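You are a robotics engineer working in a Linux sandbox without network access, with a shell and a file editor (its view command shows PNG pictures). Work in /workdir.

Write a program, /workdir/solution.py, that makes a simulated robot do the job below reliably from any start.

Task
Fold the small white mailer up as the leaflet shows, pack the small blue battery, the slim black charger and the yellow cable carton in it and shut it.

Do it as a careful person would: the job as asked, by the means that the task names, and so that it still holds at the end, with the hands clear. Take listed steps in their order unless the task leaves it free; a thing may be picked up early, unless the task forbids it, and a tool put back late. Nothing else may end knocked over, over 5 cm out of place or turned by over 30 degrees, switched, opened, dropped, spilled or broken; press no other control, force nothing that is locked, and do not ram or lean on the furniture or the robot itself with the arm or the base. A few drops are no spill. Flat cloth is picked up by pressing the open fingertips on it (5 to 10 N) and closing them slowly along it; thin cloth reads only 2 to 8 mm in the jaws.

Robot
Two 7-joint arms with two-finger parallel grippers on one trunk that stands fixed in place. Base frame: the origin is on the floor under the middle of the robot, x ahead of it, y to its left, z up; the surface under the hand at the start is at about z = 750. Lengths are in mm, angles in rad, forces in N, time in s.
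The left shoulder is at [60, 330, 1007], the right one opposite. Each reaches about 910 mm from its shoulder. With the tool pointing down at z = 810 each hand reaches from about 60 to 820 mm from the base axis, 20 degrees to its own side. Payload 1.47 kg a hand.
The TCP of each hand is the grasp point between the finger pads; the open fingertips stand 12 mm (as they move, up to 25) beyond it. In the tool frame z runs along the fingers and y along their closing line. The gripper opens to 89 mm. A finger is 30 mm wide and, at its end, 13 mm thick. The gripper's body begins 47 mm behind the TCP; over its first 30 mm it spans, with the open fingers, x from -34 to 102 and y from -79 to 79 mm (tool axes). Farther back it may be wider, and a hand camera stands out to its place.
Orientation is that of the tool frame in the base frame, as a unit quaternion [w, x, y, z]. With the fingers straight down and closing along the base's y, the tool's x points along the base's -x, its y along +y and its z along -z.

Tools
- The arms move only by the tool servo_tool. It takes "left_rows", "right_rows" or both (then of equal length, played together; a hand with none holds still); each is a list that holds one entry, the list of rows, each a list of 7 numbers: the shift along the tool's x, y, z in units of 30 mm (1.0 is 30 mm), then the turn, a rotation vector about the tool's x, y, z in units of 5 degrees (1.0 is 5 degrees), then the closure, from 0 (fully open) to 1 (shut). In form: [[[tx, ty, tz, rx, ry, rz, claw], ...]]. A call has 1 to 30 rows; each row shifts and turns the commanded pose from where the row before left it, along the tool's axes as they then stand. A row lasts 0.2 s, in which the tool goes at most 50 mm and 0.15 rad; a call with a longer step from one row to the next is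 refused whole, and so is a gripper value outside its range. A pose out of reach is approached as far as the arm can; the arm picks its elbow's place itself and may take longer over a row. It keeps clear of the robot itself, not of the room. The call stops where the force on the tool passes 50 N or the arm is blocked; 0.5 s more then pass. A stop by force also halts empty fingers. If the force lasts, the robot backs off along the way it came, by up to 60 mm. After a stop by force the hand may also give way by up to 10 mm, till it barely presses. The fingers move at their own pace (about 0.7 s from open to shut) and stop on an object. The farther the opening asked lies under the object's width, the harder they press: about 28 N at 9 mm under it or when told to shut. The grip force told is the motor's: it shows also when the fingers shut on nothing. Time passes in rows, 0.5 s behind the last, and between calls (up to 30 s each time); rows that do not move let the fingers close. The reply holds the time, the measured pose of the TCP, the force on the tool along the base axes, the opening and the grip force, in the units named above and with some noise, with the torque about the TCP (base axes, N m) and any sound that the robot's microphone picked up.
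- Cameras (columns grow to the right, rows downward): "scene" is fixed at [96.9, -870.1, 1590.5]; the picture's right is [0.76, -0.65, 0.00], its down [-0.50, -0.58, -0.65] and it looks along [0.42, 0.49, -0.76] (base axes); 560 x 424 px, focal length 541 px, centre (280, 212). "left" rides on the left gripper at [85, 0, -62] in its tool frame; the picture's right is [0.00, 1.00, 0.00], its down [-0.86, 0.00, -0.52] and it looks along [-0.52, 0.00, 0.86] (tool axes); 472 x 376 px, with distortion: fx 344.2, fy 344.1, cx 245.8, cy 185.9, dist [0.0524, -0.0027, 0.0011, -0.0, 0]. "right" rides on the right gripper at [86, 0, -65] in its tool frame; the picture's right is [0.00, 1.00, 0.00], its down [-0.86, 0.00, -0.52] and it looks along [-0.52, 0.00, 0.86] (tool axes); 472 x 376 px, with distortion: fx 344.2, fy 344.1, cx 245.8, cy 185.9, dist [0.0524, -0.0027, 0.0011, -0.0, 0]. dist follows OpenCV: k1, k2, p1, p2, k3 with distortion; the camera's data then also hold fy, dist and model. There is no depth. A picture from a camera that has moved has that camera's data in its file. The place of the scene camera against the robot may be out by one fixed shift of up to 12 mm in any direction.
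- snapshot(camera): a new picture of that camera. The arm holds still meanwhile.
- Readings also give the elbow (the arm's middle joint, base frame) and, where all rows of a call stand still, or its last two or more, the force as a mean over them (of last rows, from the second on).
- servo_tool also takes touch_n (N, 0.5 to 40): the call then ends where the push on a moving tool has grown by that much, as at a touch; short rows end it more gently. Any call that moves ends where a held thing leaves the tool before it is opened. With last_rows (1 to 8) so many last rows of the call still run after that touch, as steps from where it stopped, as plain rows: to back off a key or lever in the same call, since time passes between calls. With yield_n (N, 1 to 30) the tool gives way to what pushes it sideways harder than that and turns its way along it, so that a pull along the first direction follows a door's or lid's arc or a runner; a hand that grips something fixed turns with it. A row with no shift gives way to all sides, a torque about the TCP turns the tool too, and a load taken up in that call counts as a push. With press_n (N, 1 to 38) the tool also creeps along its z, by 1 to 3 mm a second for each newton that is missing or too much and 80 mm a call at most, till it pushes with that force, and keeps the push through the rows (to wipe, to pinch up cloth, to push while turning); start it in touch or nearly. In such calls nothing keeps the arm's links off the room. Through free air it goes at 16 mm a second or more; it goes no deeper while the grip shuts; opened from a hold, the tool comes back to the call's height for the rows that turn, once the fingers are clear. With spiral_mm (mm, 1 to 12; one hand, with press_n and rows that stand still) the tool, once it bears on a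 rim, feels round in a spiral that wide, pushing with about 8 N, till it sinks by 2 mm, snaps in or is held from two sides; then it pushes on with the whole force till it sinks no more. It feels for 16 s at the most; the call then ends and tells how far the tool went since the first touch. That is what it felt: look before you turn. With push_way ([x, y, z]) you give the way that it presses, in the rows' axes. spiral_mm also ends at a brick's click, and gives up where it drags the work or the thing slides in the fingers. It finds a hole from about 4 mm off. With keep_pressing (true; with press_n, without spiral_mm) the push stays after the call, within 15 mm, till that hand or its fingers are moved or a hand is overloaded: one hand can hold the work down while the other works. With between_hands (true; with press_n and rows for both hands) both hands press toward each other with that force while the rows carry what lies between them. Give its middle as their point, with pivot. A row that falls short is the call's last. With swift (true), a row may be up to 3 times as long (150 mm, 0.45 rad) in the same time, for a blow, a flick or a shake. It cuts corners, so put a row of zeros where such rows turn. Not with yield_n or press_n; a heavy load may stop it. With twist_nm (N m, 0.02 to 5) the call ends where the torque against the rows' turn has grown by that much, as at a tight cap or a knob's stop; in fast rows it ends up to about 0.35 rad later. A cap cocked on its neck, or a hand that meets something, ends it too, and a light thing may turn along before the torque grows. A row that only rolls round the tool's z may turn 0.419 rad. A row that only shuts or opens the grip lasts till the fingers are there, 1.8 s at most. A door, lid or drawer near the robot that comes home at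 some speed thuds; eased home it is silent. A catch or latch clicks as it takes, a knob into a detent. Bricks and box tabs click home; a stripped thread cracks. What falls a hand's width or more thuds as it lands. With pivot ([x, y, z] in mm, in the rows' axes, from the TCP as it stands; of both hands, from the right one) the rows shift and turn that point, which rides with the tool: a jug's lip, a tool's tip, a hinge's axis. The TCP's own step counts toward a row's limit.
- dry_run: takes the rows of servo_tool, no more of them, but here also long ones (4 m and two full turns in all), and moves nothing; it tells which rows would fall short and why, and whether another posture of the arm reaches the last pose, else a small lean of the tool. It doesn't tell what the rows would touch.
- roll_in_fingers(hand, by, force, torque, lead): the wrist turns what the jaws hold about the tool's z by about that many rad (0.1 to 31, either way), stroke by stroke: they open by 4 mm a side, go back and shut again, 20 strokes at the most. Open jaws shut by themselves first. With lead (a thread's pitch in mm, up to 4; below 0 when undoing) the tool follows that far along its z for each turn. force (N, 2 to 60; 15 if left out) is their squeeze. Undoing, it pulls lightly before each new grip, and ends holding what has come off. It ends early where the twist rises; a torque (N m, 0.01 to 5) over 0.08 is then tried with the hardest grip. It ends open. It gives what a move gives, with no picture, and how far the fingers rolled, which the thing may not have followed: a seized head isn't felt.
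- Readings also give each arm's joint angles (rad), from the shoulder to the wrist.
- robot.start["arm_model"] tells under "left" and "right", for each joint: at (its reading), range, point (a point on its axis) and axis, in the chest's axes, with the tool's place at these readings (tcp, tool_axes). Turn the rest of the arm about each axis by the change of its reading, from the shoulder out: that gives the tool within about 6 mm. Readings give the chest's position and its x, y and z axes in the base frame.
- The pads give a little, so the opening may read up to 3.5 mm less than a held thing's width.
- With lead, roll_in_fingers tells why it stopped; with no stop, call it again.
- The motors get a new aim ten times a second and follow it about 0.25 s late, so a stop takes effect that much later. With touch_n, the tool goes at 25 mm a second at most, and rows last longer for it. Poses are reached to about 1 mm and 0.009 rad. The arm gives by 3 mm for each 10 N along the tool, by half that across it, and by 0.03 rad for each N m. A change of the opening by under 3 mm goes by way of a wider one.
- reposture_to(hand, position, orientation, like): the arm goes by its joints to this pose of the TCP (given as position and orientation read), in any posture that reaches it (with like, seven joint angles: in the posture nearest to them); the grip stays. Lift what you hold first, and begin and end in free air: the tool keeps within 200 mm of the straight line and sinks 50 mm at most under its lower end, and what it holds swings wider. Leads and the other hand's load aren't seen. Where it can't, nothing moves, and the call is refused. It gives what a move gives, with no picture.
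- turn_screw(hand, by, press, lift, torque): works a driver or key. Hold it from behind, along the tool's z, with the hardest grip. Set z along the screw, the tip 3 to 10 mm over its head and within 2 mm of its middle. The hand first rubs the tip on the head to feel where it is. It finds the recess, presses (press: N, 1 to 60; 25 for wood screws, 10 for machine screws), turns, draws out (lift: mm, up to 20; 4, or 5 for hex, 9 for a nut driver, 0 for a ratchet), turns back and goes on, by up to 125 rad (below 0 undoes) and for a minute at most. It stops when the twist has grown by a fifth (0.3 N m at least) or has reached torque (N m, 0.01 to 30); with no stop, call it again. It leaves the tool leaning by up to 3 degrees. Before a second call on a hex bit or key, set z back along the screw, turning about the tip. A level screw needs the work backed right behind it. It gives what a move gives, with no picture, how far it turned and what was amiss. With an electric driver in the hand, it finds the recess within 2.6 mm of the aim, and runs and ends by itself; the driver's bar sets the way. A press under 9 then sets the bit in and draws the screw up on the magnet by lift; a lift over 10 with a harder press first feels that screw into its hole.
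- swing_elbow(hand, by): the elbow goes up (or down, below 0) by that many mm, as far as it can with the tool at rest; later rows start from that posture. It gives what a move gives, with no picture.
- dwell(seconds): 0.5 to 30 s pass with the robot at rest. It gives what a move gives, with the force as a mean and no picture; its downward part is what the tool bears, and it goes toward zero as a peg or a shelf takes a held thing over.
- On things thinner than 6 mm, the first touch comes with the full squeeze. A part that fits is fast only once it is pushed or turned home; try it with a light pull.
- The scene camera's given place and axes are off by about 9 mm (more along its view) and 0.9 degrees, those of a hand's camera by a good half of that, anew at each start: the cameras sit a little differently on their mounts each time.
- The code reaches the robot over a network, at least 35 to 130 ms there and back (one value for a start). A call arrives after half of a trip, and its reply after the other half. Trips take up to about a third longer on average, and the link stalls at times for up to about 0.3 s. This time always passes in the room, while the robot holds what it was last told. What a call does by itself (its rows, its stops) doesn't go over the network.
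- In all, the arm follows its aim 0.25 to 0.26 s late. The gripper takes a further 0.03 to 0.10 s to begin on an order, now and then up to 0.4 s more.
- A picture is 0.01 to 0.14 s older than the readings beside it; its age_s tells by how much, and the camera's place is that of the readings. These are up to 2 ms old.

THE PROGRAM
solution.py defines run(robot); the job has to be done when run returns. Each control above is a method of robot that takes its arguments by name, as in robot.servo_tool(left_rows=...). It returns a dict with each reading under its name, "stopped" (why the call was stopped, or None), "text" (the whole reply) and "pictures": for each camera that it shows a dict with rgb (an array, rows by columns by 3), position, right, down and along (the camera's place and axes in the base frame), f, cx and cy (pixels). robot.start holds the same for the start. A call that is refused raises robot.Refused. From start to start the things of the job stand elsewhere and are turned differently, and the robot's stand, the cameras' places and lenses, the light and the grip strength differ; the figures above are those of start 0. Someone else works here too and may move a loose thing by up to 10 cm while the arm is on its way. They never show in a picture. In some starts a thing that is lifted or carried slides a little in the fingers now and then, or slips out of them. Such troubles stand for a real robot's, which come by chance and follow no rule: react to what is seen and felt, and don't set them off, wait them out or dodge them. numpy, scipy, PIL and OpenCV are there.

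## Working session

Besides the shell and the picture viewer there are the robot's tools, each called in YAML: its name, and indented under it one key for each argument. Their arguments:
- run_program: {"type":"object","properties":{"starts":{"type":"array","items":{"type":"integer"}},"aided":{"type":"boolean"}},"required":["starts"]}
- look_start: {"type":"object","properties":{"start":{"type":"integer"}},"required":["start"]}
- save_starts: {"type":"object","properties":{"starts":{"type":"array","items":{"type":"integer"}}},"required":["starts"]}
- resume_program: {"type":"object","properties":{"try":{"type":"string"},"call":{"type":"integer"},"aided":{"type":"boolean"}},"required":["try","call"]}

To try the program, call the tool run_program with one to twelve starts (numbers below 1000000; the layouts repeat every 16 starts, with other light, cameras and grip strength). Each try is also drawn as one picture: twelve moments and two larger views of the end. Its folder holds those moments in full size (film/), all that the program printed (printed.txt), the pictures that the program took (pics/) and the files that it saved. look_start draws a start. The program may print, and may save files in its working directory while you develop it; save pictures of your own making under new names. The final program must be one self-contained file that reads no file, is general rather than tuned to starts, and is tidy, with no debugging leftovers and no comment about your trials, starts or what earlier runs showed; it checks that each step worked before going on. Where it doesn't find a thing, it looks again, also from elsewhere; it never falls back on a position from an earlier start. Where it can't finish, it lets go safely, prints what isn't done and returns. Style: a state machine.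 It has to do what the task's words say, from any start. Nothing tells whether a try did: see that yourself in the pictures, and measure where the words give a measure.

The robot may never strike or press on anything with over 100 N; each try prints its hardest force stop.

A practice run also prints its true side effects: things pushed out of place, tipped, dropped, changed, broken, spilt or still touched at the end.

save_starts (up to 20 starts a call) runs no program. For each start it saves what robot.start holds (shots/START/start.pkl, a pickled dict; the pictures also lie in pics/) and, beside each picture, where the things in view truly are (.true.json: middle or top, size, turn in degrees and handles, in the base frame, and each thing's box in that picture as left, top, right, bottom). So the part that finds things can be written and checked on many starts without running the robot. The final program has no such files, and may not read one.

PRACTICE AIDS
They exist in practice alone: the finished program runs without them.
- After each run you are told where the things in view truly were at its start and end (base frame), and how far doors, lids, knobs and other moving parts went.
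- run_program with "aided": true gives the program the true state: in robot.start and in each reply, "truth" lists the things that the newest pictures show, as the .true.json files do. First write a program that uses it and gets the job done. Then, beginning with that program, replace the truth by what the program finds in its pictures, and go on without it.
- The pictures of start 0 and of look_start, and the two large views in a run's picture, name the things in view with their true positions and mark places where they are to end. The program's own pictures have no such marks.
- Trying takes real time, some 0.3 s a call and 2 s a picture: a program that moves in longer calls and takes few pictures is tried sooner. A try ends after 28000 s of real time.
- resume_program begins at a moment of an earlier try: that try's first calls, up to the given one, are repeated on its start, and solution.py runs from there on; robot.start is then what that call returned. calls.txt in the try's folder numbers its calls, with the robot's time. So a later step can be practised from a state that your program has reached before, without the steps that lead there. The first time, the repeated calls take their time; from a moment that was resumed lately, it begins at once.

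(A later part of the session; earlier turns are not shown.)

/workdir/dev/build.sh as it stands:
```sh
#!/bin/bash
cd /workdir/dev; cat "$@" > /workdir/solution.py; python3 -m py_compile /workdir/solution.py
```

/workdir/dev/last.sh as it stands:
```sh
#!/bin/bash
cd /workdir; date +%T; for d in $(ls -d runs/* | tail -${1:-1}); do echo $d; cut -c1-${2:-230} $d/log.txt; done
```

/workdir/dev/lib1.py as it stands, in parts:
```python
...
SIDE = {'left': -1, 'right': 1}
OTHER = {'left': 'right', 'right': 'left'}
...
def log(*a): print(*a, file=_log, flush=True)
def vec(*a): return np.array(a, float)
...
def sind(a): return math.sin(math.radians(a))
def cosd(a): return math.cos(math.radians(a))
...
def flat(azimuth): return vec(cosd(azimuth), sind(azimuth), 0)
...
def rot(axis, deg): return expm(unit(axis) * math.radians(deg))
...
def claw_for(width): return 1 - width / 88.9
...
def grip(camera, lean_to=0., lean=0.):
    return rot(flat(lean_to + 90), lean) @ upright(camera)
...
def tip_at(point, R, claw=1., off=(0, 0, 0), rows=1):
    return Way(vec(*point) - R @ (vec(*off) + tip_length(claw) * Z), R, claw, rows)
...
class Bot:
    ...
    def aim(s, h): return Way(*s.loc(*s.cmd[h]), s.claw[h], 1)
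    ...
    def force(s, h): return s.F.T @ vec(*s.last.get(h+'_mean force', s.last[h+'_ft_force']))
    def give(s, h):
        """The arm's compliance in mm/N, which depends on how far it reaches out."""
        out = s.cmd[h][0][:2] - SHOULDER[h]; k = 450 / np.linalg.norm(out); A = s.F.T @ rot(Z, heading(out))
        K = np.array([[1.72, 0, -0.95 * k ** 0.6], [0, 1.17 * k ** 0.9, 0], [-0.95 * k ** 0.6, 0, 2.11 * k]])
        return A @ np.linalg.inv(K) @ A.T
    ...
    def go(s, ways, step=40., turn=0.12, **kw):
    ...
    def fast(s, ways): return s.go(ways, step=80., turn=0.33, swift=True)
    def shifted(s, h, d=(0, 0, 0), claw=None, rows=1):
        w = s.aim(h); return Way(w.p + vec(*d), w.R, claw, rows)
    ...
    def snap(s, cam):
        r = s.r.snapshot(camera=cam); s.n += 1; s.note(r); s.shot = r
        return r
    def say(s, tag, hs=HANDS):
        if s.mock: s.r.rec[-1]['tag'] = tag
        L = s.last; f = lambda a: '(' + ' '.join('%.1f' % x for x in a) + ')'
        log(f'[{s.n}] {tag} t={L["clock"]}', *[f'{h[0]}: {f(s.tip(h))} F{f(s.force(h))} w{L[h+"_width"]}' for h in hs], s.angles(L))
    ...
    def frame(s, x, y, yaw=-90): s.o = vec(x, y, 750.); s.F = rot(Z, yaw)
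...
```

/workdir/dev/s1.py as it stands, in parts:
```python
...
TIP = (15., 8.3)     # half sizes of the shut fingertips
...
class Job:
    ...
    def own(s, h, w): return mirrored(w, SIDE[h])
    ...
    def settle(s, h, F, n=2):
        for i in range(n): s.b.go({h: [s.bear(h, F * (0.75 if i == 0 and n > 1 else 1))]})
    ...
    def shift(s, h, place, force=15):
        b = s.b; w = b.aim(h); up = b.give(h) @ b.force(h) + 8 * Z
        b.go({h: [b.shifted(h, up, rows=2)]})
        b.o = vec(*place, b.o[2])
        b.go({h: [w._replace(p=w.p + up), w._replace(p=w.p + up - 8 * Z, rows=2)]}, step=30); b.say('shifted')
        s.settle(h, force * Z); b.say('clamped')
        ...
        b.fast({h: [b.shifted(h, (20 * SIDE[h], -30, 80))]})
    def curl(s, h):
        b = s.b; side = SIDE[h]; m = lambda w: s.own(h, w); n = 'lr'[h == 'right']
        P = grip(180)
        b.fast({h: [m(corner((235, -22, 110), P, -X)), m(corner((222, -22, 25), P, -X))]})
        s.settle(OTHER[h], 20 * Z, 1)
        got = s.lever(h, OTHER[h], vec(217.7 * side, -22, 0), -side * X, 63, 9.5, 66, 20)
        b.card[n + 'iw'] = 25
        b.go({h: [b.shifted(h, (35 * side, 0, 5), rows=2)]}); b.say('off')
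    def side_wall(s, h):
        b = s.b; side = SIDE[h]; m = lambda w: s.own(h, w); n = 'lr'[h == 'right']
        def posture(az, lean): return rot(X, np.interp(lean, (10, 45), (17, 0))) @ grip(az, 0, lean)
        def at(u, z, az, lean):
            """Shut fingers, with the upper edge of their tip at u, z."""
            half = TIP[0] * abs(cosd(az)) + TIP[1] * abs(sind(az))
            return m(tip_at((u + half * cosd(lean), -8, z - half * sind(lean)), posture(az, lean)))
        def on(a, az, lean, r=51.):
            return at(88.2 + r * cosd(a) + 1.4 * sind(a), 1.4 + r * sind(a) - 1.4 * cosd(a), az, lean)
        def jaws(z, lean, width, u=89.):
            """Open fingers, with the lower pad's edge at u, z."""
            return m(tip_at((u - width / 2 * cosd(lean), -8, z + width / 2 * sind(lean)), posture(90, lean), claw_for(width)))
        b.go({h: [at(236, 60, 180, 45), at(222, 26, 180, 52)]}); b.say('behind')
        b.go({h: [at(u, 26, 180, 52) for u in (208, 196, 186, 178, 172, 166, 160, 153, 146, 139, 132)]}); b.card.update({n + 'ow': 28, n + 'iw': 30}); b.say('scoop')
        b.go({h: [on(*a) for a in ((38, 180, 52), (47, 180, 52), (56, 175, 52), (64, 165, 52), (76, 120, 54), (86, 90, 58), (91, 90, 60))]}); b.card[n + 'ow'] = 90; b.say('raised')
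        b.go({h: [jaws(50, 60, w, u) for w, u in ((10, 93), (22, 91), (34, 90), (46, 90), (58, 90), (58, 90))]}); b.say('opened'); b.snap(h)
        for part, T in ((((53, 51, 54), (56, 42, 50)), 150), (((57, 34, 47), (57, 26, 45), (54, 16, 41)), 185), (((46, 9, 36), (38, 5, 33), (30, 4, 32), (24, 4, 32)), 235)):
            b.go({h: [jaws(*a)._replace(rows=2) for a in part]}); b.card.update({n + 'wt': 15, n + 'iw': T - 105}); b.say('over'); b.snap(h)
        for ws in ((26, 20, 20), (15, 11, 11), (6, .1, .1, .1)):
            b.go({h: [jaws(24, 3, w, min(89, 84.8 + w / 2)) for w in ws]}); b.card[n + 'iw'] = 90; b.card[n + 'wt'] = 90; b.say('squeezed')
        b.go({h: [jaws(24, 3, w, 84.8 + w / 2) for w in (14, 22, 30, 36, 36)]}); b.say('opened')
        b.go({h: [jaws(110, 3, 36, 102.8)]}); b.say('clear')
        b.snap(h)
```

```bash
cd /workdir; cut -c1-200 runs/037*/log.txt | head -40; sed -n '60,64p' runs/037*/calls.txt
```

```text
   swing left [  71.  392. 1297.]
   ELBOW [54.4, 452.1, 1278.6]
   swing left [  50.  369. 1301.]
   swing left [  32.  364. 1303.]
[7] behind t=102.9 l: (-119.5 -85.8 28.0) F(-0.4 0.5 0.4) w0.0 r: (49.1 -52.1 9.2) F(4.6 -3.8 24.6) w3.2 lfe=-11 fw=90 rfe=-11 lwt=-1 liw=1 bw=78 rbe=-1 lbe=-1 M=[ 1. -0.  2.] y-90 t0
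[8] ear 48 t=104.5 l: (-117.2 -33.9 26.3) F(-1.9 0.1 0.9) w0.0 r: (48.9 -52.0 9.1) F(3.5 -2.7 24.6) w3.2 lfe=47 fw=90 lwt=-1 rfe=-11 liw=1 lbe=-1 bw=78 rbe=-1 M=[ 1. -0.  2.] y-90 t0
[9] ear 96 t=106.1 l: (-89.8 -15.5 26.0) F(-0.7 -0.6 0.2) w0.0 r: (49.0 -52.0 9.0) F(4.1 -2.1 23.2) w3.2 lfe=95 fw=90 rfe=-11 lwt=-1 lbe=-1 liw=1 bw=78 rbe=-1 M=[ 1. -0.  2.] y-90 t0
[10] ear 152 t=107.8 l: (-60.1 -25.8 25.7) F(-1.1 1.1 -0.2) w0.0 r: (48.9 -52.0 8.9) F(4.4 -2.2 22.4) w3.2 lfe=154 fw=89 rfe=-11 lwt=-1 lbe=-1 liw=1 bw=78 rbe=-1 M=[ 1. -0.  2.] y-90 t0
[11] rest t=109.6 l: (-144.7 -21.3 25.5) F(-0.5 0.8 0.6) w0.0 r: (48.8 -51.9 8.8) F(3.4 -2.0 25.2) w3.2 lwt=-1 liw=1 fw=89 rfe=-11 lfe=78 lbe=-1 bw=78 rbe=-1 M=[ 1. -0.  2.] y-90 t0
[13] behind t=111.5 l: (-118.6 81.9 20.2) F(-0.2 0.1 -0.2) w0.0 r: (48.7 -51.8 8.7) F(4.0 -2.6 22.1) w3.2 lbe=-1 fw=89 rfe=-11 lwt=-1 liw=1 bw=78 lfe=78 rbe=-1 M=[ 1. -0.  2.] y-90 t0
[14] ear 48 t=113.1 l: (-123.7 38.2 23.1) F(-4.2 6.6 1.8) w0.0 r: (48.7 -52.9 8.8) F(4.5 -2.8 21.5) w3.2 lbe=22 fw=92 rfe=-11 liw=1 row=1 lfe=78 bw=98 rbe=-1 M=[-1. -3.  4.] y-89 t3
[15] ear 96 t=115.5 l: (-93.2 17.3 21.2) F(-0.8 -0.5 -0.6) w0.0 r: (48.4 -52.4 8.0) F(3.1 -3.2 22.3) w3.2 lbe=89 fw=90 lwt=1 lfe=78 rfe=-11 liw=1 row=1 bw=91 rbe=-1 M=[-0. -1.  2.] y-90 t0
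[16] ear 152 t=117.1 l: (-61.4 26.2 20.1) F(-1.3 0.1 -0.3) w0.0 r: (48.3 -52.2 8.0) F(3.3 -3.0 23.6) w2.9 lbe=143 fw=90 rfe=-11 lfe=82 lwt=1 bw=73 row=1 liw=1 rbe=-1 M=[-0. -1.  2.] y-90 t0
[17] rest t=118.9 l: (-147.8 18.6 20.1) F(-0.1 0.0 -0.7) w0.0 r: (48.2 -52.0 7.9) F(1.9 -1.9 21.3) w2.9 lwt=1 liw=1 fw=90 rfe=-11 lbe=72 row=1 lfe=78 bw=71 rbe=-1 M=[-0. -1.  2.] y-90 t0
[22] push t=124.9 l: (-233.9 -21.4 0.0) F(-2.8 -0.5 0.0) w0.0 r: (48.1 -52.0 7.6) F(6.1 0.9 21.2) w3.2 fw=89 liw=1 rfe=-11 row=1 bw=71 rbe=-1 lfe=78 lbe=72 M=[0. 0. 2.] y-90 t0
[23] push t=125.9 l: (-233.8 -21.5 0.1) F(-8.9 0.9 1.4) w0.0 r: (48.2 -52.1 7.6) F(1.7 -0.6 20.9) w2.9 fw=89 liw=1 rfe=-11 row=1 bw=71 rbe=-1 lfe=78 lbe=72 M=[0. 0. 2.] y-90 t0
[24] up 3 t=127.1 l: (-233.7 -21.7 3.0) F(-8.0 0.0 -0.4) w0.0 r: (48.2 -52.1 7.5) F(2.4 0.2 18.3) w3.3 fw=89 liw=1 rfe=-11 row=1 low=1 bw=71 rbe=-1 lfe=78 lbe=72 M=[0. 0. 2.] y-90 t0
[25] up 9 t=128.3 l: (-232.7 -22.0 10.3) F(-9.0 0.5 0.7) w0.0 r: (48.6 -52.1 7.2) F(1.6 -0.4 20.1) w3.3 fw=89 rfe=-11 liw=5 lwt=5 row=1 bw=71 rbe=-1 lfe=78 lbe=72 M=[0. 0. 2.] y-90 t0
[26] up 21 t=129.5 l: (-228.9 -21.9 22.1) F(-11.9 -0.2 2.9) w0.0 r: (48.9 -52.2 7.1) F(3.1 -0.5 19.1) w3.3 fw=89 rfe=-11 liw=11 lwt=10 row=1 bw=71 rbe=-1 lfe=78 lbe=72 M=[ 1. -1.  2.] y-90 t0
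[27] up 32 t=130.7 l: (-223.6 -21.5 33.2) F(-7.9 -2.3 3.6) w0.0 r: (49.1 -52.2 7.0) F(2.3 0.5 21.7) w3.0 fw=89 rfe=-11 liw=19 row=1 lwt=14 bw=71 rbe=-1 lfe=78 lbe=72 M=[ 1. -0.  1.] y-90 t0
[28] up 43 t=131.9 l: (-216.1 -21.4 43.0) F(-7.7 -0.3 4.9) w0.0 r: (49.1 -52.2 6.9) F(2.3 1.0 19.6) w3.0 fw=89 rfe=-11 liw=30 row=1 lwt=14 bw=71 rbe=-1 lfe=78 lbe=72 M=[ 1. -0.  2.] y-90 t0
[29] up 56 t=133.1 l: (-205.6 -21.2 51.6) F(-5.0 0.5 4.6) w0.0 r: (49.1 -52.2 6.8) F(3.0 -0.4 18.1) w3.0 fw=89 rfe=-11 liw=46 row=1 lwt=12 bw=71 lfe=78 rbe=-1 lbe=72 M=[ 1. -0.  2.] y-90 t0
[30] up 66 t=134.3 l: (-194.2 -23.0 51.7) F(-1.7 0.5 0.8) w0.0 r: (49.1 -52.2 6.7) F(2.0 0.3 19.6) w3.0 fw=89 rfe=-11 liw=59 lwt=10 row=1 low=1 lfe=78 bw=71 rbe=-1 lbe=72 M=[ 1. -0.  2.] y-90 t0
[31] off t=135.3 l: (-228.3 -21.5 57.7) F(-0.0 -0.2 -0.8) w0.0 r: (49.1 -52.3 7.0) F(2.0 -0.1 19.4) w3.0 fw=89 rfe=-11 liw=28 row=1 bw=71 rbe=-1 lfe=78 lbe=72 M=[ 1. -0.  2.] y-90 t0
[34] roll 10 45 t=139.1 l: (-206.0 -11.0 44.2) F(0.4 -0.0 -0.4) w0.0 r: (48.9 -52.3 6.8) F(3.1 -0.2 17.0) w3.0 liw=44 fw=89 rfe=-11 lwt=6 row=1 low=7 bw=71 rbe=-1 lfe=78 lbe=72 M=[ 1. -0.  2.] y-90 t0
[35] roll 45 45 t=140.7 l: (-149.6 -10.8 94.8) F(-0.1 -0.2 0.9) w0.0 r: (48.8 -52.3 6.7) F(2.3 1.1 17.5) w3.0 fw=89 rfe=-11 row=1 liw=28 lfe=78 lwt=-1 lbe=72 low=3 bw=71 rbe=-1 M=[ 1. -0.  2.] y-90 t0
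[36] roll 92 45 t=143.3 l: (-61.6 -10.7 98.2) F(0.3 -0.6 -0.6) w0.0 r: (48.7 -52.4 6.5) F(2.4 1.1 15.7) w3.0 fw=89 rfe=-11 row=1 lfe=78 lbe=72 l=1 bw=71 rbe=-1 low=3 lwt=-1 M=[ 1. -1.  2.] y-90 t0
[37] roll 92 85 t=144.7 l: (-58.9 -8.1 73.6) F(0.3 0.3 0.8) w0.0 r: (48.7 -52.2 6.1) F(2.5 0.3 16.4) w3.0 fw=89 rfe=-11 lfe=78 lbe=72 row=1 low=3 l=1 bw=71 rbe=-1 lwt=-1 M=[ 1. -1.  2.] y-90 t0
[38] opened t=146.5 l: (-81.8 -9.7 75.1) F(0.4 -0.0 -0.3) w47.9 r: (48.7 -52.2 6.0) F(0.9 1.3 16.4) w3.0 fw=89 rfe=-11 lfe=78 lbe=72 row=1 low=3 lwt=-1 bw=71 rbe=-1 l=1 M=[ 1. -1.  2.] y-90 t0
[39] down t=147.7 l: (-79.8 -10.4 50.9) F(-0.4 0.8 -0.2) w47.9 r: (48.6 -52.3 5.9) F(1.7 1.4 16.3) w3.0 lfe=78 fw=89 rfe=-11 lbe=72 low=3 row=1 lwt=-1 bw=71 liw=28 rbe=-1 M=[ 1. -1.  2.] y-90 t0
[40] down t=148.9 l: (-82.0 -10.0 24.4) F(0.2 -0.2 1.3) w47.9 r: (48.6 -52.3 5.8) F(1.0 1.4 16.8) w3.0 lfe=78 fw=89 lbe=72 rfe=-11 low=3 lwt=-1 row=1 liw=28 bw=71 rbe=-1 M=[ 1. -1.  2.] y-90 t0
[41] squeezed t=150.7 l: (-83.5 -8.8 23.6) F(0.7 0.2 -0.3) w24.0 r: (48.5 -52.4 5.6) F(1.0 1.1 14.9) w3.0 lfe=78 fw=89 lbe=72 rfe=-11 low=3 lwt=-1 row=1 liw=28 bw=71 rbe=-1 M=[ 1. -1.  2.] y-90 t0
[42] squeezed t=152.1 l: (-85.0 -9.1 23.7) F(-0.9 0.4 -0.5) w11.7 r: (48.3 -52.4 5.5) F(1.7 2.1 15.8) w3.0 lfe=84 lbe=72 fw=89 rfe=-11 low=3 lwt=-1 row=1 liw=28 bw=71 rbe=-1 M=[ 1. -1.  2.] y-90 t0
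[43] squeezed t=153.7 l: (-84.8 -9.1 24.4) F(0.8 0.3 0.5) w3.3 r: (48.2 -52.4 5.3) F(0.7 1.1 14.6) w3.0 lfe=90 fw=89 lbe=72 rfe=-11 low=3 lwt=-1 row=1 liw=28 bw=71 rbe=-1 M=[ 1. -1.  2.] y-90 t0
[44] opened t=155.9 l: (-84.8 -9.6 23.0) F(0.3 -0.8 -0.7) w35.5 r: (48.2 -52.5 5.1) F(1.3 1.2 13.5) w3.0 lfe=78 lbe=72 fw=89 rfe=-11 low=3 lwt=-1 row=1 liw=28 bw=71 rbe=-1 M=[ 1. -1.  2.] y-90 t0
[45] clear t=157.3 l: (-85.5 -11.0 108.9) F(0.2 0.4 0.7) w35.5 r: (48.2 -52.6 5.0) F(0.8 1.4 13.8) w3.0 fw=89 rfe=-11 row=1 lfe=78 lbe=72 bw=71 rbe=-1 l=1 low=3 lwt=-1 M=[-0. -1.  2.] y-90 t0
60 94.1 s servo_tool
61 94.4 s servo_tool
62 95.5 s swing_elbow
63 96.6 s servo_tool
64 98.0 s swing_elbow
```

```bash
cd /workdir/dev; python3 - <<'E'
s=open('s1.py').read()
i=s.index("    def curl(s, h):")
s=s[:i]+'''    def side_wall(s, h):
        b = s.b; side = SIDE[h]; m = lambda w: s.own(h, w); n = 'lr'[h == 'right']; holder = OTHER[h]
        def posture(lean): return rot(X, np.interp(lean, (10, 33), (17, 0))) @ grip(90, 0, lean)
        def at(u, z, lean): return m(tip_at((u, -8, z), posture(lean)))
        def on(crease, a, r, lean):
            """Shut fingers against a panel that stands at angle a, at r from its crease."""
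            return at(*(vec(*crease, 0) + r * flat(a) + (1.4 + TIP[1] * abs(sind(a + lean))) * flat(a - 90))[:2], lean)
        def jaws(z, lean, width, u=89.):
            """Open fingers, with the lower pad's edge at u, z."""
            return m(tip_at((u - width / 2 * cosd(lean), -8, z + width / 2 * sind(lean)), posture(lean), claw_for(width)))
        FOOT, KNEE = (88.2, 1.4), (88.2, 64.5)
        w = b.aim(holder); w = w._replace(p=w.p + b.give(holder) @ b.force(holder)); edge = vec(-88 * side, 0, -2); T = rot(Y, -side * 6)
        b.go({h: [at(250, 70, 33), at(250, 20, 33)], holder: [w._replace(rows=2), w._replace(p=edge + T @ (w.p - edge) + 1.5 * Z, R=T @ w.R, rows=4)]}); b.say('tilted')
        b.go({h: [at(235, 9, 31), at(210, 8, 31)]}); b.say('under')
        b.go({h: [on(FOOT, a, 112, 33) for a in (8, 12, 16, 20, 24)], holder: [w._replace(rows=5)]}); b.card[n + 'ow'] = 30; b.say('lifted')
        s.settle(holder, 16 * Z)
        b.go({h: [on(FOOT, a, np.interp(a, (30, 80), (110, 92)), 33) for a in np.linspace(30, 91, 8)]}); b.card[n + 'ow'] = 90; b.say('raised')
        b.go({h: [on(KNEE, a, 28, 33) for a in np.linspace(100, 140, 4)]}); b.card[n + 'wt'] = 50; b.say('bent')
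        b.go({h: [on(KNEE, a, 28, 33) for a in np.linspace(155, 195, 4)]}); b.card[n + 'wt'] = 95; b.say('bent')
        b.go({h: [on(KNEE, a, 28, 33) for a in (175, 150, 135)] + [at(*a) for a in ((88, 81, 40), (98, 72, 48), (101, 60, 55), (97, 47, 60))]}); b.card[n + 'wt'] = 45; b.say('back')
        b.go({h: [jaws(48, 60, w, u) for w, u in ((10, 93), (22, 91), (34, 90), (46, 90), (58, 90), (58, 90))]}); b.say('opened')
        for part, T in ((((50, 51, 54), (51, 40, 50)), 155), (((51, 30, 48), (50, 20, 46), (46, 13, 42)), 190), (((40, 8, 38), (34, 5, 35), (28, 4, 33), (24, 4, 32)), 235)):
            b.go({h: [jaws(*a)._replace(rows=2) for a in part]}); b.card.update({n + 'wt': min(100, T - 90), n + 'iw': max(0, T - 190)}); b.say('over')
        for ws in ((26, 20, 20), (15, 11, 11), (6, .1, .1, .1)):
            b.go({h: [jaws(24, 3, w, min(89, 84.8 + w / 2)) for w in ws]}); b.card[n + 'iw'] = 90; b.card[n + 'wt'] = 90; b.say('squeezed')
        b.go({h: [jaws(24, 3, w, 84.8 + w / 2) for w in (14, 22, 30, 36, 36)]}); b.say('opened')
        b.go({h: [jaws(110, 3, 36, 102.8)]}); b.say('clear')
        b.snap(h)
'''
open('s1.py','w').write(s)
E
cat > r1.py <<'E'
def run(robot):
    j = Job(robot); b = j.b; W, A = 'right', 'left'
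    try:
        b.frame(395, 20); b.card.update(fw=90, bw=72, lfe=80, lbe=80)
        if b.mock: b.fast({W: [j.jaws(W, 0, 6, 0, 7)], A: [tip_at((-148, 19, 20), grip(0, 180, 65))]})
        b.fast({A: [b.shifted(A, (-20, -30, 80))]})
        j.shift(W, (395, -60)); j.side_wall(A)
    except RuntimeError as e: log('ABORT', e)
E
./build.sh lib1.py s1.py r1.py; time python3 mock.py 5 | sed 's/r:[a-z/0-9-]*//g'
```

```text
5  t8           
6 clamped t9           
7 tilted t13  lj7=-147          
8 under t14      l:liw/pad1 l:table/pad3
9 lifted t16       l:liw/back-8  l:liw/pad-5  
10  t17           
11  t18           
12 raised t20           
13 bent t22           
14 bent t23           
15 back t26           
16 opened t27      l:liw/pad-4 l:low/pad-4 l:lwt/pad-3 l:lfe/pad-3 l:llw/cam1 l:low/back2
17 over t29           
18 over t31 hh28          
19 over t33 hh16          
20 squeezed t34 hh18          
21 squeezed t35 hh23     l:lfe/pad-5 l:lfe/back-4 l:low/pad-1 l:lwt/back-0 l:liw/back-0 l:low/back-0
22 squeezed t37 hh26     l:lfe/back-7 l:liw/back-7 l:lfe/pad-6 l:liw/pad-6 l:liw/link-5 l:lwt/link-5
23 opened t38 hh26     l:lfe/pad-2 l:lfe/back-2 l:liw/back-0 l:lwt/back-0 l:liw/pad-0 l:lwt/pad-0
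24 clear t39 hh29    
real	0m12.300s
user	0m11.961s
sys	0m0.205s
```

```bash
cd /workdir/dev; python3 - <<'E'
s=open('s1.py').read()
s=s.replace("def posture(lean): return rot(X, np.interp(lean, (10, 33), (17, 0))) @ grip(90, 0, lean)","def posture(lean, away=17): return rot(X, away) @ grip(90, 0, lean)")
s=s.replace("return m(tip_at((u, -8, z), posture(lean)))","return m(tip_at((u, -8, z), posture(lean, np.interp(u, (100, 180), (12, 0)))))")
s=s.replace("posture(lean), claw_for(width)","posture(lean, np.interp(lean, (10, 60), (17, 12))), claw_for(width)")
open('s1.py','w').write(s)
E
./build.sh lib1.py s1.py r1.py
```

```text
(no output)
```

resume_program:
  try: "037_start8"
  call: 78
  aided: true

```text
start 8: the program ran to its end; ended at 141 s after 14 calls; force stops 1, the hardest at 50 N; side effects: spares mailer front is still touched; spares mailer left inner is still touched; picture: runs/044_start8/film.png
truly, at the start (base frame, mm): small white mailer middle [484.0, 35.0, 751.0], turned -89.0 degrees; small blue battery middle [651.0, 280.0, 759.0], turned -34.0 degrees; small white mailer inside top [488.0, 35.0, 753.0], turned -89.0 degrees; slim black charger middle [575.0, -246.0, 758.0], turned 107.0 degrees; yellow cable carton middle [587.0, -321.0, 758.0], turned -111.0 degrees; small white mailer left front ear middle [401.0, 141.0, 751.0], turned to -0.0 degrees (shut 90.0, open 0.0); small white mailer left outer wall middle [482.0, 155.0, 751.0], turned to -0.0 degrees (shut 90.0, open 0.0); small white mailer left wall top middle [482.0, 190.0, 751.0], turned to -0.0 degrees (shut 90.0, open 0.0); small white mailer left inner wall middle [481.0, 224.0, 751.0], turned to 0.0 degrees (shut 90.0, open 0.0); small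 white mailer front wall middle [401.0, 34.0, 751.0], turned to 0.0 degrees (shut 90.0, open 0.0); small white mailer left back ear middle [564.0, 143.0, 751.0], turned to 0.0 degrees (shut 90.0, open 0.0); small white mailer right inner wall middle [486.0, -154.0, 751.0], turned to 0.0 degrees (shut 90.0, open 0.0); small white mailer right wall top middle [485.0, -120.0, 751.0], turned to -0.0 degrees (shut 90.0, open 0.0); small white mailer back wall middle [567.0, 36.0, 751.0], turned to -0.0 degrees (shut 90.0, open 0.0); small white mailer right front ear middle [403.0, -74.0, 751.0], turned to -0.0 degrees (shut 90.0, open 0.0); small white mailer right outer wall middle [485.0, -85.0, 751.0], turned to -0.0 degrees (shut 90.0, open 0.0)
truly, at the end (base frame, mm): small white mailer middle [391.0, -66.0, 752.0], turned -91.0 degrees; small white mailer inside top [395.0, -66.0, 753.0], turned -91.0 degrees; slim black charger middle [575.0, -246.0, 758.0], turned 107.0 degrees; yellow cable carton middle [587.0, -321.0, 758.0], turned -111.0 degrees; small white mailer left wall top middle [393.0, 61.0, 800.0], turned to 103.6 degrees (shut 90.0, open 0.0); small white mailer left inner wall middle [392.0, 31.0, 814.0], turned to 4.0 degrees (shut 90.0, open 0.0); small white mailer front wall middle [340.0, -65.0, 783.0], turned to 89.3 degrees (shut 90.0, open 0.0); small white mailer right front ear middle [334.0, -172.0, 782.0], turned to -10.9 degrees (shut 90.0, open 0.0); small white mailer left outer wall middle [392.0, 44.0, 775.0], turned to 48.2 degrees (shut 90.0, open 0.0); small white mailer left front ear middle [363.0, 21.0, 782.0], turned to 85.4 degrees (shut 90.0, open 0.0); small white mailer left back ear middle [434.0, 25.0, 787.0],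 turned to 72.8 degrees (shut 90.0, open 0.0); small white mailer right outer wall middle [390.0, -186.0, 752.0], turned to 0.8 degrees (shut 90.0, open 0.0); small white mailer left lid wing middle [484.0, 33.0, 857.0], turned to 0.2 degrees (shut 90.0, open 0.0); small white mailer right wall top middle [390.0, -221.0, 752.0], turned to 1.2 degrees (shut 90.0, open 0.0); small white mailer back wall middle [454.0, -66.0, 781.0], turned to 68.9 degrees (shut 90.0, open 0.0); small white mailer right back ear middle [453.0, -174.0, 779.0], turned to -0.8 degrees (shut 90.0, open 0.0)
truly, parts that move: small white mailer left front ear turns from 90 (shut) to 0 (open) degrees: -0 at the start, -10.9 to 153 on the way, 85.4 at the end; small white mailer left outer wall turns from 90 (shut) to 0 (open) degrees: -0 at the start, -0.5 to 90.4 on the way, 48.2 at the end; small white mailer left wall top turns from 90 (shut) to 0 (open) degrees: -0 at the start, -1 to 103.6 on the way, 103.6 at the end; small white mailer left inner wall turns from 90 (shut) to 0 (open) degrees: 0 at the start, 0 to 54 on the way, 4 at the end; small white mailer front wall turns from 90 (shut) to 0 (open) degrees: 0 at the start, 0 to 91.6 on the way, 89.3 at the end; small white mailer left back ear turns from 90 (shut) to 0 (open) degrees: 0 at the start, -0.9 to 142.7 on the way, 72.8 at the end; small white mailer right inner wall turns from 90 (shut) to 0 (open) degrees: 0 at the start, 0 to 0.8 on the way, 0.8 at the end; small white mailer right wall top turns from 90 (shut) to 0 (open) degrees: -0 at the start, -0 to 2.3 on the way, 1.2 at the end
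```

```bash
/workdir/dev/last.sh 1 260
```

```text
11:11:14
runs/044_start8
[3] shifted t=122.7 l: (-249.1 -10.6 102.1) F(0.6 0.4 0.0) w0.0 r: (48.3 -51.5 13.3) F(-0.4 -0.3 0.5) w2.7 fw=87 rfe=-11 row=1 bw=72 rbe=-1 liw=1 lfe=77 lwt=1 l=1 M=[0. 0. 4.] y-90 t3
[5] clamped t=124.9 l: (-248.9 -11.0 102.3) F(0.4 -0.1 0.1) w0.0 r: (49.2 -54.4 7.8) F(3.8 -3.8 20.3) w2.7 fw=90 rfe=-11 row=1 bw=71 rbe=-1 liw=1 lfe=77 lwt=1 l=1 M=[ 1. -3.  2.] y-90 t0
[6] tilted t=128.8 l: (-249.0 -5.2 20.3) F(-0.2 -0.3 -0.5) w0.0 r: (51.2 -56.6 14.4) F(-0.8 0.2 2.1) w2.7 fw=90 rfe=-11 liw=1 row=3 lwt=1 rwt=2 bw=71 rbe=-1 lfe=77 riw=1 M=[ 2. -5. 13.] y-90 t5
[7] under t=129.8 l: (-209.8 -8.5 7.4) F(-0.5 -0.6 0.1) w0.0 r: (52.1 -56.3 15.0) F(0.9 -0.5 0.7) w2.7 liw=2 fw=90 rfe=-11 lwt=3 row=3 low=4 rwt=2 bw=71 rbe=-1 lfe=77 lbe=73 riw=1 M=[ 3. -5. 13.] y-90 t6
[8] lifted t=131.5 l: (-194.5 -8.9 38.0) F(-1.7 0.9 0.1) w0.0 r: (50.5 -55.5 11.4) F(0.7 -0.4 0.0) w2.7 liw=8 fw=88 rfe=-11 lwt=9 row=1 low=24 rwt=1 lfe=77 bw=71 rbe=-1 lbe=73 riw=1 M=[ 2. -4.  3.] y-90 t2
[11] raised t=135.7 l: (-95.5 -10.1 92.4) F(-0.6 0.3 -0.9) w0.0 r: (51.6 -56.4 7.7) F(-1.2 -1.8 15.5) w2.7 liw=5 lwt=11 fw=90 rfe=-11 low=84 lfe=89 row=1 lbe=87 rwt=1 bw=69 rbe=-1 M=[ 3. -5.  2.] y-90 t0
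[12] bent t=137.1 l: (-68.6 -8.4 85.0) F(-2.8 0.4 0.1) w0.0 r: (51.7 -56.4 7.7) F(-0.8 -0.6 15.5) w2.7 liw=12 lwt=38 fw=90 rfe=-11 low=90 lfe=90 lbe=90 row=1 rwt=1 bw=69 rbe=-1 M=[ 3. -5.  2.] y-90 t0
[13] bent t=138.5 l: (-57.8 -7.2 69.1) F(-0.3 0.4 7.7) w0.0 r: (51.6 -56.4 7.7) F(0.3 0.1 15.9) w3.2 lwt=66 liw=54 fw=90 rfe=-11 low=90 lfe=90 lbe=93 row=1 bw=69 rwt=1 l=1 M=[ 4. -5.  1.] y-90 t0
   ODD 14 ['stopped in row 10 (left hand): the force on the tool passed its limit at 50 N (the readings are from after the stop); the commanded pose is now the measured one'] 
ABORT stopped
```

```bash
cd /workdir; cut -c1-220 runs/031*/log.txt | head -30; grep -h "down\|130\|rest" runs/028*/log.txt | cut -c1-220
```

```text
[2] . t=59.0 l: (-157.5 -1.2 13.0) F(-0.2 0.1 0.1) w0.0 fw=89 rfe=-11 lfe=-11 bw=18 M=[1. 1. 2.] y-90 t1
[3] . t=60.7 l: (-156.8 -0.8 9.3) F(-0.8 -0.5 1.4) w0.0 fw=90 rfe=-11 lfe=-11 bw=18 M=[1. 1. 2.] y-90 t0
[3] touch t=60.7 l: (-156.8 -0.8 9.3) F(-0.8 -0.5 1.4) w0.0 fw=90 rfe=-11 lfe=-11 bw=18 M=[1. 1. 2.] y-90 t0
[4] . t=62.3 l: (-156.8 -1.3 8.5) F(3.1 -2.9 38.9) w0.0 liw=1 fw=90 low=-1 rfe=-11 lfe=-11 bw=18 M=[1. 1. 3.] y-90 t0
[5] . t=63.2 l: (-156.7 -1.3 8.5) F(-3.1 0.5 25.3) w0.0 liw=1 fw=90 low=-1 rfe=-11 lfe=-11 bw=18 M=[1. 1. 3.] y-90 t0
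[6] . t=64.2 l: (-156.8 -1.4 8.7) F(1.7 1.9 22.6) w0.0 liw=1 fw=90 low=-1 rfe=-11 lfe=-11 bw=18 M=[1. 1. 3.] y-90 t0
[7] . t=65.2 l: (-156.7 -1.4 8.5) F(-0.8 0.9 31.3) w0.0 liw=1 fw=90 low=-1 rfe=-11 lfe=-11 bw=18 M=[1. 1. 3.] y-90 t0
[8] released t=67.8 l: (-156.7 -1.4 8.5) F(-0.5 0.7 30.7) w0.0 r: (50.4 -63.1 90.4) F(-0.4 1.0 -0.9) w41.7 liw=1 low=-1 lfe=-11 fw=80 rfe=-11 bw=18 M=[1. 1. 2.] y-90 t0
[10] behind t=72.4 l: (-156.7 -1.4 8.5) F(-1.2 1.4 31.2) w0.0 r: (-11.5 288.6 54.9) F(-0.4 -0.3 -0.2) w0.0 lwt=-1 liw=1 lfe=-11 fw=80 bw=18 M=[1. 1. 2.] y-90 t0
[11] 118 t=77.2 l: (-156.7 -1.6 8.3) F(-0.7 -1.4 32.2) w0.0 r: (-10.1 -22.0 167.0) F(0.3 0.2 1.0) w0.0 tf=3 lwt=-1 liw=1 lfe=-11 l=9 fw=80 bw=112 M=[ 1. -2.  2.] y-91 t0
[12] 132 t=79.0 l: (-156.7 -1.6 8.3) F(-0.4 -1.8 32.6) w0.0 r: (-9.2 32.9 43.9) F(0.0 1.2 2.3) w0.0 lwt=-1 liw=1 bw=129 l=1 lfe=-11 fw=80 M=[ 1. -2.  1.] y-91 t0
[13] down t=80.1 l: (-156.7 -1.6 8.3) F(-1.5 -0.4 30.9) w0.0 r: (-10.0 31.6 35.9) F(-0.1 2.1 4.5) w0.0 lwt=-1 liw=1 bw=136 l=1 lbe=-1 lfe=-11 fw=80 rbe=-1 M=[ 1. -2.  1.] y-91 t0
[14] down t=81.3 l: (-156.7 -1.6 8.3) F(-0.1 -0.3 31.8) w0.0 r: (-10.1 32.0 32.4) F(-0.4 2.3 7.6) w0.0 lwt=-1 bw=138 liw=1 lbe=-4 l=1 lfe=-11 fw=80 rbe=-4 M=[ 1. -2.  1.] y-91 t0
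[15] down t=82.5 l: (-156.7 -1.6 8.3) F(-1.1 0.6 30.6) w0.0 r: (-10.5 32.2 29.3) F(1.1 2.8 12.9) w0.0 lwt=-1 bw=141 liw=1 lbe=-8 l=1 lfe=-11 fw=80 rbe=-8 M=[ 1. -2.  1.] y-91 t0
[16] down t=83.7 l: (-156.7 -1.6 8.3) F(-1.5 0.3 30.8) w0.0 r: (-10.7 32.4 26.9) F(2.6 2.8 15.8) w0.0 bw=143 lwt=-1 liw=1 lbe=-13 l=1 lfe=-11 fw=80 rbe=-13 M=[ 1. -2.  1.] y-91 t0
[18] rest t=88.0 l: (-156.4 -1.8 8.3) F(-0.8 -1.3 31.6) w0.0 r: (-11.8 142.1 226.8) F(-0.2 -0.2 -0.1) w0.0 lwt=-1 liw=1 lfe=-11 tf=1 l=1 fw=80 bw=78 M=[ 1. -5.  2.] y-92 t0
[20] pinched t=92.7 l: (-156.5 -1.5 8.3) F(-0.7 -0.3 30.9) w0.0 r: (50.4 -52.8 9.8) F(1.9 -3.5 1.8) w3.4 lwt=-1 liw=1 fw=90 rfe=-11 lfe=-11 bw=78 M=[ 1. -1.  2.] y-91 t0
[21] clamped t=94.1 l: (-156.5 -1.4 8.4) F(-0.9 1.3 30.0) w0.0 r: (50.5 -52.7 9.7) F(4.5 -4.5 27.6) w3.4 lwt=-1 liw=1 fw=90 rfe=-11 lfe=-11 bw=78 M=[ 1. -1.  1.] y-91 t0
[24] behind t=97.8 l: (-122.8 82.2 20.1) F(-0.1 1.0 -0.1) w0.0 r: (50.1 -52.5 9.7) F(5.2 -4.4 27.6) w2.9 fw=90 rfe=-11 lwt=-1 liw=1 bw=78 lfe=-11 M=[ 1. -0.  2.] y-90 t0
[25] ear 48 t=99.4 l: (-126.5 42.1 18.1) F(-6.5 8.0 2.5) w0.0 r: (49.9 -53.1 10.2) F(7.6 -5.5 28.1) w3.1 lbe=18 fw=91 rfe=-11 lwt=1 low=-2 liw=1 row=1 lfe=-11 bw=102 M=[-1. -3.  3.] y-89 t1
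[26] ear 96 t=101.0 l: (-113.5 28.1 19.4) F(-27.5 16.6 8.2) w0.0 r: (55.7 -56.5 8.2) F(17.6 -12.1 32.3) w3.1 lbe=35 fw=91 low=-6 lwt=5 rfe=-11 liw=1 row=2 lfe=-11 bw=102 M=[ 6. -6.  4.] y-89 t2
   ODD 27 ['stopped in row 2 (right hand): the force on the tool passed its limit at 50 N (the readings are from after the stop); the commanded pose is now the measured one'] 
ABORT stopped
[10] push t=13.8 l: (-5.5 12.0 8.5) F(-5.1 -8.8 27.7) w0.0 r: (22.2 -130.8 0.4) F(-0.0 -0.1 -0.2) w0.0  M=[0. 0. 1.] y-89 t0
[21] 130 t=29.2 l: (-5.6 12.4 8.0) F(0.3 3.7 29.8) w0.0 r: (50.3 -30.4 41.4) F(1.4 -3.3 1.1) w0.0 fw=129 M=[0. 1. 1.] y-89 t0
[22] down t=30.4 l: (-5.6 12.3 8.0) F(-0.5 2.3 29.9) w0.0 r: (49.6 -28.1 33.3) F(0.2 -0.9 7.3) w0.0 fw=137 rfe=-3 lfe=-3 M=[0. 1. 1.] y-89 t0
[23] down t=31.6 l: (-5.6 12.3 8.0) F(-0.0 3.4 28.8) w0.0 r: (48.9 -27.1 29.0) F(1.2 -1.7 10.0) w0.0 fw=141 rfe=-12 lfe=-12 M=[0. 1. 1.] y-89 t0
[24] down t=32.8 l: (-5.6 12.3 8.0) F(-0.6 3.3 29.4) w0.0 r: (49.0 -25.4 26.2) F(2.0 -1.7 13.2) w0.0 fw=145 rfe=-21 lfe=-21 M=[0. 1. 1.] y-89 t0
[25] down t=34.0 l: (-5.6 12.3 8.0) F(0.7 2.4 29.2) w0.0 r: (48.7 -23.6 23.0) F(2.4 -1.9 16.4) w0.0 fw=148 rfe=-31 lfe=-31 M=[0. 1. 1.] y-89 t0
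[26] rest t=36.0 l: (-5.6 12.3 8.0) F(-0.1 3.3 29.5) w0.0 r: (51.0 -102.0 87.0) F(0.4 0.3 -0.5) w0.0 fw=82 rfe=-12 lfe=-12 M=[0. 1. 1.] y-89 t0
[50] down t=79.3 l: (-173.0 -6.8 9.0) F(-0.1 -1.0 8.4) w0.0 r: (34.6 31.3 31.8) F(0.2 2.6 1.6) w0.1 bw=108 l=2 lfe=-12 M=[ -1. -23.   1.] y-96 t0
[51] down t=80.5 l: (-172.9 -6.9 9.0) F(-0.2 -1.0 8.6) w0.0 r: (35.7 30.9 26.2) F(-0.6 1.7 2.2) w0.1 bw=108 l=2 lfe=-12 M=[ -1. -25.   1.] y-97 t0
[52] down t=81.7 l: (-172.9 -6.9 9.0) F(0.1 -1.5 8.2) w0.0 r: (35.9 30.1 21.6) F(0.1 0.5 1.3) w0.1 bw=108 l=2 lfe=-12 M=[ -2. -27.   1.] y-98 t0
[53] down t=82.8 l: (-173.0 -6.9 9.0) F(-0.1 -1.2 7.5) w0.0 r: (36.4 28.9 17.2) F(1.0 1.0 0.5) w0.1 bw=108 l=3 lfe=-12 M=[ -2. -29.   1.] y-98 t0
[55] rest t=87.9 l: (-172.7 -7.0 9.0) F(0.2 -0.0 8.7) w0.0 r: (34.7 141.1 226.9) F(0.1 -0.2 0.3) w0.1 lfe=-12 tf=1 l=1 fw=80 bw=53 M=[ -4. -47.   1.] y-104 t0
[65] rest t=106.4 l: (-152.8 40.4 27.1) F(-0.3 -0.5 -0.6) w0.0 r: (48.0 -48.6 4.2) F(4.5 -3.4 18.5) w0.1 bw=39 fw=80 rfe=-12 lbe=77 M=[ -5. -45.   1.] y-104 t0
```

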